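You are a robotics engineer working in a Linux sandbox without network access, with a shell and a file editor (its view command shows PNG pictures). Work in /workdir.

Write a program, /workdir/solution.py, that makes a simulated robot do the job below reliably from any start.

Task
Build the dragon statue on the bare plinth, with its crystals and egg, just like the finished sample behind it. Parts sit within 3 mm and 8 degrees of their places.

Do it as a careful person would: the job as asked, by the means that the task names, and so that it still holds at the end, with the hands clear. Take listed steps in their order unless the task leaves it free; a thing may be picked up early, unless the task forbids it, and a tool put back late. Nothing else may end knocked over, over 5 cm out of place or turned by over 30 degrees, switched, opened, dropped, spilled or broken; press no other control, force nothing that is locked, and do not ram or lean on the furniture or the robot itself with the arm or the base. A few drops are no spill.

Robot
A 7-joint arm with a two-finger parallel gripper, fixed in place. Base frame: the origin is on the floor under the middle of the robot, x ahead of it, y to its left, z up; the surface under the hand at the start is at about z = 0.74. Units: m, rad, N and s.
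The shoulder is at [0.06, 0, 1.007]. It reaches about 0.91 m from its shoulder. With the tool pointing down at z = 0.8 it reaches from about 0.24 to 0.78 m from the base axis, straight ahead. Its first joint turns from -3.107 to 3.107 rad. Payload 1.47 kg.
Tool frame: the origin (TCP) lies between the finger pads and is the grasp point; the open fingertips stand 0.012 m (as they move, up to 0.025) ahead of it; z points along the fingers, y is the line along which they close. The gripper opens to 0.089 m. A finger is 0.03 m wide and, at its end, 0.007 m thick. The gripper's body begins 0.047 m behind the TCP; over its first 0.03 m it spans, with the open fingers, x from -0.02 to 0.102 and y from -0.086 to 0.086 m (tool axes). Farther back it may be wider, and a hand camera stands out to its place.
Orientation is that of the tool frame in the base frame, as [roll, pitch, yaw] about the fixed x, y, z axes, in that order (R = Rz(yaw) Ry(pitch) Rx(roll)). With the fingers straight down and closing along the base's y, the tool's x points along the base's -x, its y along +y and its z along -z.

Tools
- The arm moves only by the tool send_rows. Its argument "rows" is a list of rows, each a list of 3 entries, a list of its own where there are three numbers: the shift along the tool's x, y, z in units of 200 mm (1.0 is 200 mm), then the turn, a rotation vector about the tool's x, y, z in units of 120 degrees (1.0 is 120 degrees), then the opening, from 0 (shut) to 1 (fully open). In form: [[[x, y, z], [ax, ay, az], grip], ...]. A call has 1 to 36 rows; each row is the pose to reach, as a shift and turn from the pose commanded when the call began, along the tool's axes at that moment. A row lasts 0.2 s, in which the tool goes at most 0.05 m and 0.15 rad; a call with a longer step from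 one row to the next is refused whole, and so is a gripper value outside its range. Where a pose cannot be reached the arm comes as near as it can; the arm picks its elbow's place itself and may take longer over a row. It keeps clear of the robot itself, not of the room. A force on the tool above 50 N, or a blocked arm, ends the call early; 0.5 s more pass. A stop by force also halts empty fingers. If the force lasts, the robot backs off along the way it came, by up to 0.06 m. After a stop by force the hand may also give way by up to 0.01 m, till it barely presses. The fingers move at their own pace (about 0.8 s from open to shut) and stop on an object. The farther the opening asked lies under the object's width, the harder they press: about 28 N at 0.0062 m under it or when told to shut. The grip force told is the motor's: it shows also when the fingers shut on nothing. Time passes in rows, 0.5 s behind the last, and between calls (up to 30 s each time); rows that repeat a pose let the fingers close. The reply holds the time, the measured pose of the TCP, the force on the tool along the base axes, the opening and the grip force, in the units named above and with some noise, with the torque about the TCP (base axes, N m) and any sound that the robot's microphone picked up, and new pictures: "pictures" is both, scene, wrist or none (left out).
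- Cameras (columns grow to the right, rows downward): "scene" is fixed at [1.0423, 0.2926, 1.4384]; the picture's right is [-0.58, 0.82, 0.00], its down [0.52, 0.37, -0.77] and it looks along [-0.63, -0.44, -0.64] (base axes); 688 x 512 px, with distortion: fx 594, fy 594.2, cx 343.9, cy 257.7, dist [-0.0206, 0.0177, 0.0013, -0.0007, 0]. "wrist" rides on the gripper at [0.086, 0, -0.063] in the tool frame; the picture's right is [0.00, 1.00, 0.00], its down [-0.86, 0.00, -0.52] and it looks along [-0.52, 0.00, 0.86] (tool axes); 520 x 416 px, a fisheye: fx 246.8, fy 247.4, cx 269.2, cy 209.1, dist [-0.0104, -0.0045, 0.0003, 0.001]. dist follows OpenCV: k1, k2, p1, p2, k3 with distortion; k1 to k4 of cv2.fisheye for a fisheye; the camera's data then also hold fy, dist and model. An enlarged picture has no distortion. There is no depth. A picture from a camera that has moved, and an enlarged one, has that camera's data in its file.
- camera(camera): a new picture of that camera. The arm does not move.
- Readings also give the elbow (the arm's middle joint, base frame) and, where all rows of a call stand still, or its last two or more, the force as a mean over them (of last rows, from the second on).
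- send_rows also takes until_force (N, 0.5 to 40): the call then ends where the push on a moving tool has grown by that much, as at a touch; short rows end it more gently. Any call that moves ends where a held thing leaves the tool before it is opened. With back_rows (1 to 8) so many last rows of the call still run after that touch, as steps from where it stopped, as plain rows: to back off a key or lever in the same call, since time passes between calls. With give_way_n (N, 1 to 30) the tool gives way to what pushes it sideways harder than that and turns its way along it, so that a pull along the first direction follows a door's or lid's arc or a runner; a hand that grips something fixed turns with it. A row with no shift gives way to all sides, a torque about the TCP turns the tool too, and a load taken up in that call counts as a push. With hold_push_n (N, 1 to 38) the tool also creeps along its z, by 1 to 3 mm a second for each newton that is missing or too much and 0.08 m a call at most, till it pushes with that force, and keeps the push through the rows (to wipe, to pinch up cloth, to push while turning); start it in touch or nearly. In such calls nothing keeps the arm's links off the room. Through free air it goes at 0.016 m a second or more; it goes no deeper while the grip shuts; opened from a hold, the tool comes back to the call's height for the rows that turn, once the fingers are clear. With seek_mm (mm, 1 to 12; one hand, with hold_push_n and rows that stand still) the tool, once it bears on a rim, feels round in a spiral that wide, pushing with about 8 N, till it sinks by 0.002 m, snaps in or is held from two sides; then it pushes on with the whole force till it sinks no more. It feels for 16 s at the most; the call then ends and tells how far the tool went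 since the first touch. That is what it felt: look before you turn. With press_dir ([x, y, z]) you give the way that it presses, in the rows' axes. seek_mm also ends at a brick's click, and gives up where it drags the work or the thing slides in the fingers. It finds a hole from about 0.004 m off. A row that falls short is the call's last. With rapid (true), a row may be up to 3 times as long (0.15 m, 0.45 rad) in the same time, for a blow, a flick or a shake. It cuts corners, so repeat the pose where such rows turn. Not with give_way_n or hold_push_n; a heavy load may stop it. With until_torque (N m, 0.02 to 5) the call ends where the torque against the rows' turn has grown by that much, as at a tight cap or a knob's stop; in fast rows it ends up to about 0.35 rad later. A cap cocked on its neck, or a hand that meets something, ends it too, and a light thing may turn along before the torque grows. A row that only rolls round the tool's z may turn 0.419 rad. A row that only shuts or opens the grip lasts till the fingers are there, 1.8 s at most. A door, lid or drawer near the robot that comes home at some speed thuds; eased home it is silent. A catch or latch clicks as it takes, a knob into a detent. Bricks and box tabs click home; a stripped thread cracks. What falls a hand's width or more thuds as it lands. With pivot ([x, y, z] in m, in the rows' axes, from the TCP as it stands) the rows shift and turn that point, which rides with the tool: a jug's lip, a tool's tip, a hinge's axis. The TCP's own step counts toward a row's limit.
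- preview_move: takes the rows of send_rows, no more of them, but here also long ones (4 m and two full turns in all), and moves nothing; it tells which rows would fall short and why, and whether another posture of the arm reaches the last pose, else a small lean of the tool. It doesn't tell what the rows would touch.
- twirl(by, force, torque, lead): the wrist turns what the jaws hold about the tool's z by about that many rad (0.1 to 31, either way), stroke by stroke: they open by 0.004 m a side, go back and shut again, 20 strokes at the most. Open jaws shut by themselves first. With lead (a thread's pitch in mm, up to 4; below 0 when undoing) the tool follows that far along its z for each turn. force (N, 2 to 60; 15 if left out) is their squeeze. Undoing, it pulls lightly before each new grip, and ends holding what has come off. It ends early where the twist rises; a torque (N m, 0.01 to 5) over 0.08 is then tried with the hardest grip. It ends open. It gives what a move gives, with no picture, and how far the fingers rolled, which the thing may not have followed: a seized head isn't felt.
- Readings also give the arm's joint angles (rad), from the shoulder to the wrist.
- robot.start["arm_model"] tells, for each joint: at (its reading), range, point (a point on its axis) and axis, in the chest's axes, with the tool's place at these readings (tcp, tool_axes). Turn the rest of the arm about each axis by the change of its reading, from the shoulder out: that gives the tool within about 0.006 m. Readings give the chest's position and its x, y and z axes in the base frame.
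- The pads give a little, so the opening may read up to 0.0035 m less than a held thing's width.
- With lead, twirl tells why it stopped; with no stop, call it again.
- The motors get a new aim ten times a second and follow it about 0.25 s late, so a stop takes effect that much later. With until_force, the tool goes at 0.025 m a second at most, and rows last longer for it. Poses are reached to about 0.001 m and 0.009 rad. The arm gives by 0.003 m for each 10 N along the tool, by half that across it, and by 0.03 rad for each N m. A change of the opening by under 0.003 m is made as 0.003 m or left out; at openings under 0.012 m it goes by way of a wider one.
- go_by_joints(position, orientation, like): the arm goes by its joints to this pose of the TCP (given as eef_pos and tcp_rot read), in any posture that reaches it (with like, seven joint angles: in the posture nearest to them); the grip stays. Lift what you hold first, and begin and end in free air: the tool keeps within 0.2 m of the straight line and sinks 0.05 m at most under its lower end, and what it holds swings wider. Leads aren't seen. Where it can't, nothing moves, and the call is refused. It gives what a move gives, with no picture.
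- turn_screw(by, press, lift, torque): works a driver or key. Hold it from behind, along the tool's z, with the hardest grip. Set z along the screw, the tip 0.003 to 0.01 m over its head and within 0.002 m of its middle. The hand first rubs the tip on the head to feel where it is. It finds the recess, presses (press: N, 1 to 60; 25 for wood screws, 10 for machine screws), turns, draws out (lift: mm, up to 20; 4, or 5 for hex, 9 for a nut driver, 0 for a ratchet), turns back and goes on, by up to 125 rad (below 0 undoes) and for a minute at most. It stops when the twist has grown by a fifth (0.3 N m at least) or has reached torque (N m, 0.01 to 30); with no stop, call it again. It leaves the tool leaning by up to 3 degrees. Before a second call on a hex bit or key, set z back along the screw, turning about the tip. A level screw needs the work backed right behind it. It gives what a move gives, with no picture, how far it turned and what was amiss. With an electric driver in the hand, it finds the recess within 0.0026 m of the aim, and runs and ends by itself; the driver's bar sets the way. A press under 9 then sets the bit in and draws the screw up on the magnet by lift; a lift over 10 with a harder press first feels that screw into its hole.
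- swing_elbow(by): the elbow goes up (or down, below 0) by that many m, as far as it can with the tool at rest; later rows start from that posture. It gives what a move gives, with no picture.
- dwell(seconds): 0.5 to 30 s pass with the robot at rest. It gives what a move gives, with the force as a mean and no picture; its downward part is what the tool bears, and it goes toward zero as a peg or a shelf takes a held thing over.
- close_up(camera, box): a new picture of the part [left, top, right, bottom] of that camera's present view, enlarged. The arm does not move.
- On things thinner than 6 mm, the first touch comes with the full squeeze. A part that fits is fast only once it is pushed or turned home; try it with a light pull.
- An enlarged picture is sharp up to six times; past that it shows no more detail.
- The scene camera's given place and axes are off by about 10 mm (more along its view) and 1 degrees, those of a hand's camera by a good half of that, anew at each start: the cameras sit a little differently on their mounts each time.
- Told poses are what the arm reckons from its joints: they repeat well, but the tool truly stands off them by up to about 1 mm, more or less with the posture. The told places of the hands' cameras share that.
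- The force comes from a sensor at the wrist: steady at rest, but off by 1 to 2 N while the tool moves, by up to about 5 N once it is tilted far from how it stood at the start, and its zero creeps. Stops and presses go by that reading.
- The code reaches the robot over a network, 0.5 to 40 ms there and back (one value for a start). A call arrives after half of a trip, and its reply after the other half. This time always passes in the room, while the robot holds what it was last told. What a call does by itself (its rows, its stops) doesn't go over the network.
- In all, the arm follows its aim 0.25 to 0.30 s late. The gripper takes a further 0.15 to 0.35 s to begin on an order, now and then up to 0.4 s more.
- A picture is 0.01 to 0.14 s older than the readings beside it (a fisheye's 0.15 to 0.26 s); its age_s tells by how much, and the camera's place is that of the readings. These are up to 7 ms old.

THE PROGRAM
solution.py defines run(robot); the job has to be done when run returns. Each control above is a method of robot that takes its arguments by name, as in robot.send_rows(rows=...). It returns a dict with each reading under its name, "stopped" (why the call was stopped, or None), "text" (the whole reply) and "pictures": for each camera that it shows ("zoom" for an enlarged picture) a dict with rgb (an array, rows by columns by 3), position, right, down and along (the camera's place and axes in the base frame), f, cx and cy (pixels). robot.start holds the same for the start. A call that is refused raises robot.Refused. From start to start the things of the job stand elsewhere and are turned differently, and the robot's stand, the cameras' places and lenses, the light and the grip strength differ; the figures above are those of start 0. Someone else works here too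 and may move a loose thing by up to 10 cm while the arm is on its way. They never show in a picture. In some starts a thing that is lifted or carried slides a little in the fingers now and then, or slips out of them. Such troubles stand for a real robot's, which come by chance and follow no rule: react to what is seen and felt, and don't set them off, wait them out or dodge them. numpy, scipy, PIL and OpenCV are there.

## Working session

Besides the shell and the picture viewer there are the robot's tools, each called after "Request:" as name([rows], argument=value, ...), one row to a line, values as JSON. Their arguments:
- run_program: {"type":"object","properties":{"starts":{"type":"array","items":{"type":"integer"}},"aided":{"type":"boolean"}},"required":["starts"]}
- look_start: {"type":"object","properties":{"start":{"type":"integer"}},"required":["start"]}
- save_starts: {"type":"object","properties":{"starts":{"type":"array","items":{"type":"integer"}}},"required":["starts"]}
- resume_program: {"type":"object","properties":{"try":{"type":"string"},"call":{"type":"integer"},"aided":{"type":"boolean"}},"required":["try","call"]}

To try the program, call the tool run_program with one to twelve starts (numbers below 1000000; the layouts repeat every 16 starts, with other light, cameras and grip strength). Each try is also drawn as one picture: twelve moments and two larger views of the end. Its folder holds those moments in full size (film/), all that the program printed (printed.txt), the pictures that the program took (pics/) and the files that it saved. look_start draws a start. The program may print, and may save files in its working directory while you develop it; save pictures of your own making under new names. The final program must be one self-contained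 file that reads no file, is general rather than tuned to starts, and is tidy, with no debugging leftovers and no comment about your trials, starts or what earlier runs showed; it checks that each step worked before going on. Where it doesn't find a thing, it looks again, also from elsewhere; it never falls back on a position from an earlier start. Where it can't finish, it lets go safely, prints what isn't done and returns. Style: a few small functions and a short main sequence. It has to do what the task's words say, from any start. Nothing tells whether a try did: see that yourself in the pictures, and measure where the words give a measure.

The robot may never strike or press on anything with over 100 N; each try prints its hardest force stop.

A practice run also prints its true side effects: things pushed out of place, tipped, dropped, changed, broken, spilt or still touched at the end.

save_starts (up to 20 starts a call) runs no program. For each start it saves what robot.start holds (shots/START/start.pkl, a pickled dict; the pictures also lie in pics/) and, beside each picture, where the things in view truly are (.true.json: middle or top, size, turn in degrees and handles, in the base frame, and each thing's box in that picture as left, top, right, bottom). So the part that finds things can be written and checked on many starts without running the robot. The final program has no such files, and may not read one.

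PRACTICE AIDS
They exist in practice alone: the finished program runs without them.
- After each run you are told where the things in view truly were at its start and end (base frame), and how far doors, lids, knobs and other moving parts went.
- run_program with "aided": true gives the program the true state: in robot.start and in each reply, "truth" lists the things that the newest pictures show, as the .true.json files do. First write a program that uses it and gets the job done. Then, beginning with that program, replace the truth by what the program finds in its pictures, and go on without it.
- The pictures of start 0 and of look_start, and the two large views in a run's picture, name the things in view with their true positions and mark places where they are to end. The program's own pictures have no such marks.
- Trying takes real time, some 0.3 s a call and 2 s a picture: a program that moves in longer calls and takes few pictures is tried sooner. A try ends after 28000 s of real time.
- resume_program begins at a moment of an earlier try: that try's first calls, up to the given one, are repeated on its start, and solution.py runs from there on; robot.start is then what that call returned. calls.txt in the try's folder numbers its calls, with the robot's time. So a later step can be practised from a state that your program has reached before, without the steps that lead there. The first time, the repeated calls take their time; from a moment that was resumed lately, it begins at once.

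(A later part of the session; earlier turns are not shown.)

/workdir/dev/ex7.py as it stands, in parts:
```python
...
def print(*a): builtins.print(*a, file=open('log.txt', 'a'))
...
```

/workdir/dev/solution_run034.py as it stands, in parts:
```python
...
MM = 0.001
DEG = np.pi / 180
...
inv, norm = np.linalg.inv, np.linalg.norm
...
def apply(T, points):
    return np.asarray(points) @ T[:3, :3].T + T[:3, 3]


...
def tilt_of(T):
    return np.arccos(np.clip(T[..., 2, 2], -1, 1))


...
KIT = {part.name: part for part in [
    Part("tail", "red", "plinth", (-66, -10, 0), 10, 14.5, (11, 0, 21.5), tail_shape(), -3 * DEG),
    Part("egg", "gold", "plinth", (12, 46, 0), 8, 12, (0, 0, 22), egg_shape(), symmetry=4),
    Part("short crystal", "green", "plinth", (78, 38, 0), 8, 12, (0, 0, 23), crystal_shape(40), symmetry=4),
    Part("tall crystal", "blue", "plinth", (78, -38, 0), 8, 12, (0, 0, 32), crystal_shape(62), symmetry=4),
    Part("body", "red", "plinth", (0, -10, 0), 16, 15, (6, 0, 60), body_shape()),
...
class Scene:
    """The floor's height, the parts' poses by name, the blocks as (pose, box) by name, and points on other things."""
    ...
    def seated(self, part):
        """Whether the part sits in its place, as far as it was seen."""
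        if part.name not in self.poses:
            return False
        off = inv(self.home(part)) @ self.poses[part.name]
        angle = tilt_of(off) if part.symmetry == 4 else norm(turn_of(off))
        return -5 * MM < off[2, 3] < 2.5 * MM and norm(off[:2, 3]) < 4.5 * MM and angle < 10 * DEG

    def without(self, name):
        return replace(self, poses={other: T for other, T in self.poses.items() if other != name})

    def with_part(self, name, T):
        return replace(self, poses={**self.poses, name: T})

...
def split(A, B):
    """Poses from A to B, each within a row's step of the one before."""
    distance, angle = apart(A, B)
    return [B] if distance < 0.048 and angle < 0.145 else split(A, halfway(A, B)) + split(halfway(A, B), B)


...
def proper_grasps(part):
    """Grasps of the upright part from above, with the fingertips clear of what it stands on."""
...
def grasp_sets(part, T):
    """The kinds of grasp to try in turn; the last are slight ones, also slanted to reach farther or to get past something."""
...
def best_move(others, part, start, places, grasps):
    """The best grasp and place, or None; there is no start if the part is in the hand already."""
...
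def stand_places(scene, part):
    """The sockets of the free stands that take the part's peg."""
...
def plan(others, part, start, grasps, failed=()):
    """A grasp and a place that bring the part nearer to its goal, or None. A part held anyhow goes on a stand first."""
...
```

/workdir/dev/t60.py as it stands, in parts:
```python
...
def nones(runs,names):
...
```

View /workdir/v/s166.png

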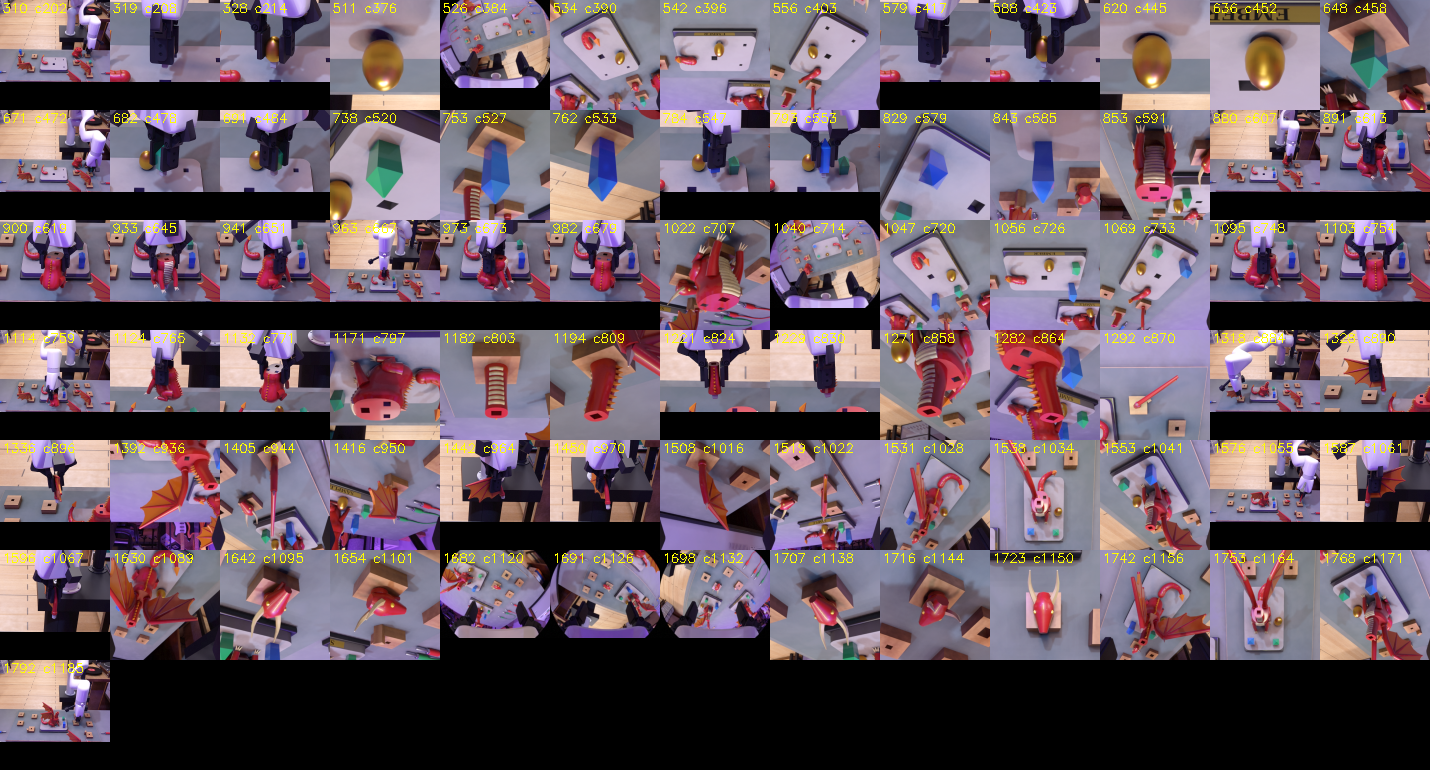

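```bash
cd /workdir; cat dev/t60.py; cat dev/rlib.py | head -40; grep -n "NONE" runs/030_start124/log.txt runs/030_start125/log.txt | tail -12; grep -c "NONE" runs/03[02]_start*/log.txt
```

```text
exec(open("/workdir/dev/plib.py").read())
def nones(runs,names):
    for R in sorted(glob.glob('runs/'+runs)):
        last=None
        L=[l for l in open(R+'/log.txt') if ' plan ' in l or 'there is no' in l]
        run=0
        for l in L:
            run=run+1 if 'NONE' in l else 0
            if run>=4:
                k=int(l.split(' k')[-1].split()[0]); d=NS(**load(R+'/k%03d_plan.pkl'%k))
                if d.start is not None and any(n in d.part for n in names) and (last is None or apart(last,d.start)[0]>5*MM):
                    last=d.start; yield R,k,d
if __name__=='__main__':
  for R,k,d in nones(sys.argv[1],sys.argv[2].split(',')):
    part,others,T=KIT[d.part],Scene(**d.others),d.start
    print(R[-7:],k,d.part,T[:3,3]/MM,down(T),'yaw %.0f'%(heading(T)/DEG),flush=True)
    for j,G in enumerate(grasp_sets(part,T)):
        c=picking(others,part,[T],G)[0]; ok=np.flatnonzero(c<np.inf); free=np.flatnonzero(c<CRAMPED)
        fit_=[i for i in ok if fits_round(part,G[i])]
        cr=[i for i in fit_[::max(1,len(fit_)//60)] if crowding(others,part,T,G[i],PICK_PLAY)<np.inf]
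        print('   set',j,len(G),'reach',len(ok),'free',len(free),'fits',len(fit_),'uncrowded/60',len(cr),say(part,T,plan(others,part,T,G)),flush=True)
exec(open('/workdir/dev/plib.py').read())
import json
def run_pics(run):
    R='/workdir/runs/'+run
    fs=sorted((f for f in glob.glob(R+'/pics/*.png') if not os.path.basename(f).startswith('000_')),key=lambda f:int(os.path.basename(f).split('_')[0]))
    calls=[l.split() for l in open(R+'/calls.txt') if l.split()[-1] in('camera','close_up')]
    return {int(c[0]):(f,float(c[1])) for f,c in zip(fs,calls)}
def rpic(f,mount=np.eye(4),gains=1):
    d=json.load(open(f[:-3]+'json')); d['rgb']=cv2.imread(f)[...,::-1]
    p=Picture(d,np.eye(4),.089,mount,gains); p.tcp=shifted(np.eye(4),(0,0,5)); return p
runs/030_start125/log.txt:243:2352.4 plan NONE () k75 (3.1s)
runs/030_start125/log.txt:244:2352.4 plan NONE () k76 (3.0s)
runs/030_start125/log.txt:245:2352.4 plan NONE () k77 (2.6s)
runs/030_start125/log.txt:246:2352.4 plan NONE () k78 (5.3s)
runs/030_start125/log.txt:250:2396.4 plan NONE () k79 (2.4s)
runs/030_start125/log.txt:251:2396.4 plan NONE () k80 (3.1s)
runs/030_start125/log.txt:252:2396.4 plan NONE () k81 (3.2s)
runs/030_start125/log.txt:253:2396.4 plan NONE () k82 (3.0s)
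runs/030_start125/log.txt:254:2396.4 plan NONE () k83 (3.9s)
runs/030_start125/log.txt:255:2396.4 plan NONE () k84 (2.8s)
runs/030_start125/log.txt:256:2396.4 plan NONE () k85 (3.0s)
runs/030_start125/log.txt:257:2396.4 plan NONE () k86 (4.0s)
runs/030_start120/log.txt:3
runs/030_start121/log.txt:1
runs/030_start122/log.txt:1
runs/030_start123/log.txt:8
runs/030_start124/log.txt:49
runs/030_start125/log.txt:57
runs/030_start126/log.txt:0
runs/030_start127/log.txt:1
runs/030_start128/log.txt:0
runs/030_start129/log.txt:1
runs/032_start140/log.txt:1
runs/032_start141/log.txt:0
runs/032_start142/log.txt:0
runs/032_start143/log.txt:0
runs/032_start144/log.txt:0
runs/032_start145/log.txt:1
runs/032_start146/log.txt:0
runs/032_start147/log.txt:0
runs/032_start148/log.txt:0
runs/032_start149/log.txt:1
```

```bash
cd /workdir; cat > dev/t80.py <<'E'
src=open("/workdir/dev/t60.py").read().split("if __name__")[0]; exec(src)
import time
def takeable(others,part,T):
    for j,G in enumerate(grasp_sets(part,T)):
        c=plan(others,part,T,G)
        if c: return j,c[1].name
for R,k,d in nones('030_start12[345]',['neck','wing','crystal','egg','tail','head','body']):
    part,others,T=KIT[d.part],Scene(**d.others),d.start
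    loc=apply(inv(others.plinth),apply(T,part.centre_of_mass))/MM
    print(R[-7:],k,d.part,'at',loc,'tilt %.0f'%(tilt_of(T)/DEG),'seated',[n for n in others.poses if others.seated(KIT[n])],'now',takeable(others,part,T),flush=True)
    tree=cKDTree(apply(T,part.surface))
    near=sorted((tree.query(apply(P,KIT[n].surface))[0].min(),n) for n,P in others.poses.items() if others.seated(KIT[n]))
    for g,n in near[:4]:
        o=others.without(n); full=o.with_part(part.name,T)
        c=best_move(full,KIT[n],others.poses[n],stand_places(full,KIT[n]),proper_grasps(KIT[n]))
        print('   ',n,'gap %.0f'%(g/MM),'frees',takeable(o,part,T),'parkable',bool(c),flush=True)
E
time timeout 570 python3 dev/t80.py
```

```text
tart123 33 left wing at [31.87 72.22  3.41] tilt 107 seated ['tail', 'egg', 'short crystal', 'tall crystal', 'body', 'neck', 'right wing'] now (5, 'board')
    egg gap 1 frees (5, 'board') parkable False
    short crystal gap 15 frees (5, 'board') parkable True
    body gap 32 frees (5, 'board') parkable False
    tail gap 49 frees (5, 'board') parkable False
tart124 10 neck at [72.08  6.52 12.6 ] tilt 104 seated ['tail', 'egg', 'short crystal', 'tall crystal', 'body'] now None
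    body gap 1 frees (0, 'board') parkable True
    short crystal gap 4 frees (0, 'board') parkable False
    tall crystal gap 21 frees (4, 'board') parkable True
    egg gap 40 frees None parkable True
tart125 10 neck at [-184.87 -103.83  -13.91] tilt 83 seated ['tail', 'egg', 'short crystal', 'tall crystal', 'body'] now None
    tail gap 103 frees None parkable False
    body gap 133 frees (4, 'board') parkable True
    egg gap 202 frees None parkable True
    tall crystal gap 229 frees None parkable True
tart125 33 left wing at [-28.68  31.48  34.32] tilt 42 seated ['tail', 'egg', 'short crystal', 'tall crystal', 'body', 'right wing'] now None
real	9m30.007s
user	13m44.024s
sys	0m9.173s
```

```bash
cd /workdir; cmp solution.py runs/035_start173/solution.py && cmp solution.py runs/034_start150/solution.py && echo "same file as tried"; python3 - <<'E'
import ast,re,collections
s=open('solution.py').read(); t=ast.parse(s)
names=collections.Counter(re.findall(r'[A-Za-z_]\w*',s))
defs=[n.name for n in ast.walk(t) if isinstance(n,(ast.FunctionDef,ast.ClassDef))]
consts=[x.id for n in t.body if isinstance(n,ast.Assign) for tg in n.targets for x in ast.walk(tg) if isinstance(x,ast.Name)]
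imps=[a.asname or a.name for n in t.body if isinstance(n,(ast.Import,ast.ImportFrom)) for a in n.names]
print('unused',[d for d in defs+consts+imps if names[d]<2 and not d.startswith('__')])
print('files/truth',re.findall(r'\bopen\(|pickle|truth|imwrite|imread|np\.load|np\.save',s))
print('prints',[l.strip() for l in s.splitlines() if 'print(' in l])
print('longest function',max((n.end_lineno-n.lineno+1,n.name) for n in ast.walk(t) if isinstance(n,ast.FunctionDef)))
E
python3 dev/sheet.py 035_start162 660 820 1 13 110; cp v/sheet.png v/s162.png; ls runs/035_start162/film | tr '\n' ' '
python3 - <<'E'
import cv2,glob,numpy as np
out=[]
for R in sorted(glob.glob('/workdir/runs/03[45]_start*')):
    fs=sorted((f for f in glob.glob(R+'/pics/*.png')),key=lambda f:int(f.split('/')[-1].split('_')[0]))
    im=cv2.imread(fs[-5]); k=180/max(im.shape); im=cv2.resize((255*(im/255.)**.7).astype(np.uint8),None,fx=k,fy=k,interpolation=cv2.INTER_AREA)
    im=np.pad(im,((0,180-im.shape[0]),(0,180-im.shape[1]),(0,0))); cv2.putText(im,R[-3:],(2,12),0,.45,(0,255,255),1); out.append(im)
cv2.imwrite('/workdir/v/ends.png',np.vstack([np.hstack(out[r:r+8]) for r in range(0,24,8)]))
E
```

```text
same file as tried
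unused ['run']
files/truth []
prints ['print(trouble)', 'print("Not in place: " + ", ".join(amiss) if amiss else "The statue is built.")', 'print("The statue is not finished:", trouble)']
longest function (30, 'calibrate')
161 161
26
00_0s.png 01_48s.png 02_116s.png 03_173s.png 04_261s.png 05_355s.png 06_498s.png 07_656s.png 08_797s.png 09_885s.png 10_1040s.png 11_1173s.png 
```

View /workdir/v/s162.png

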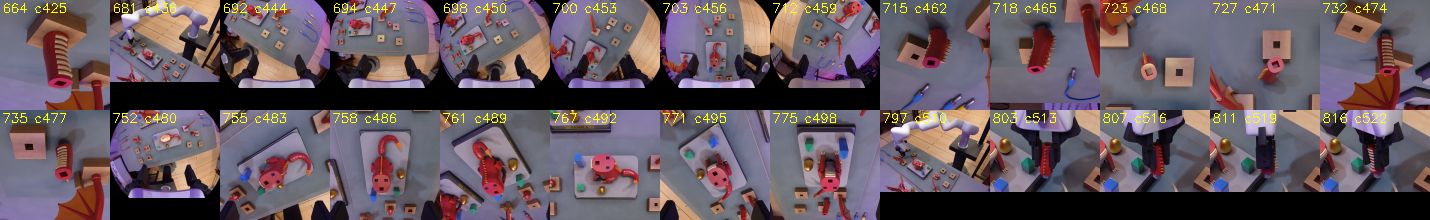

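View /workdir/v/ends.png

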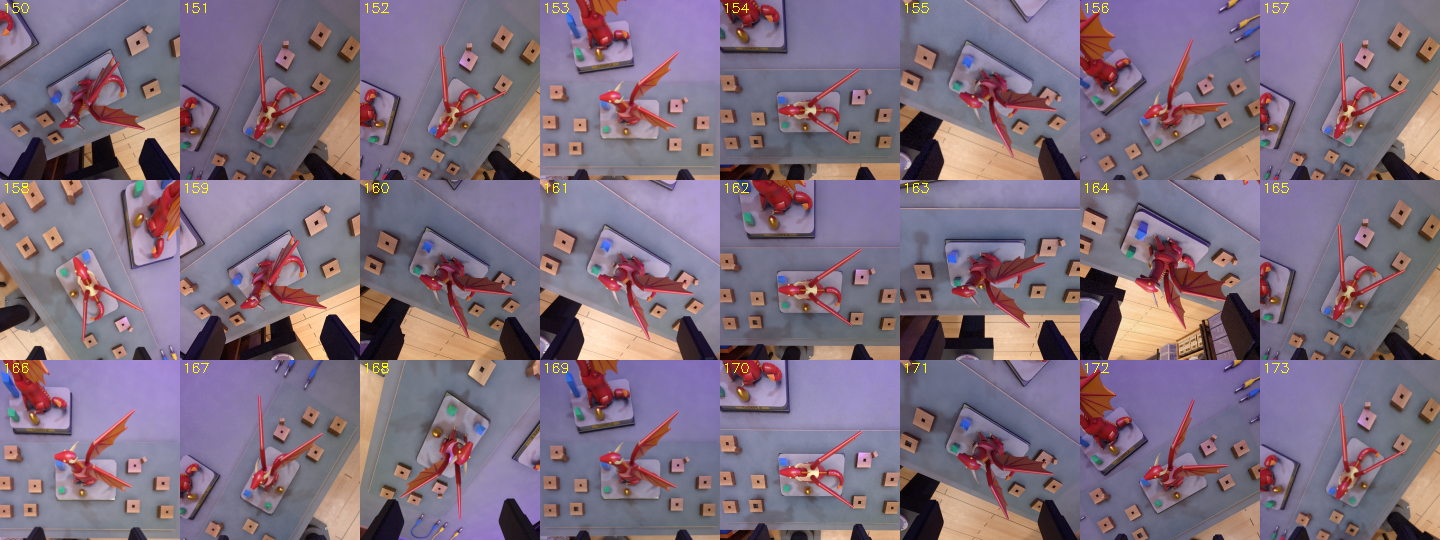

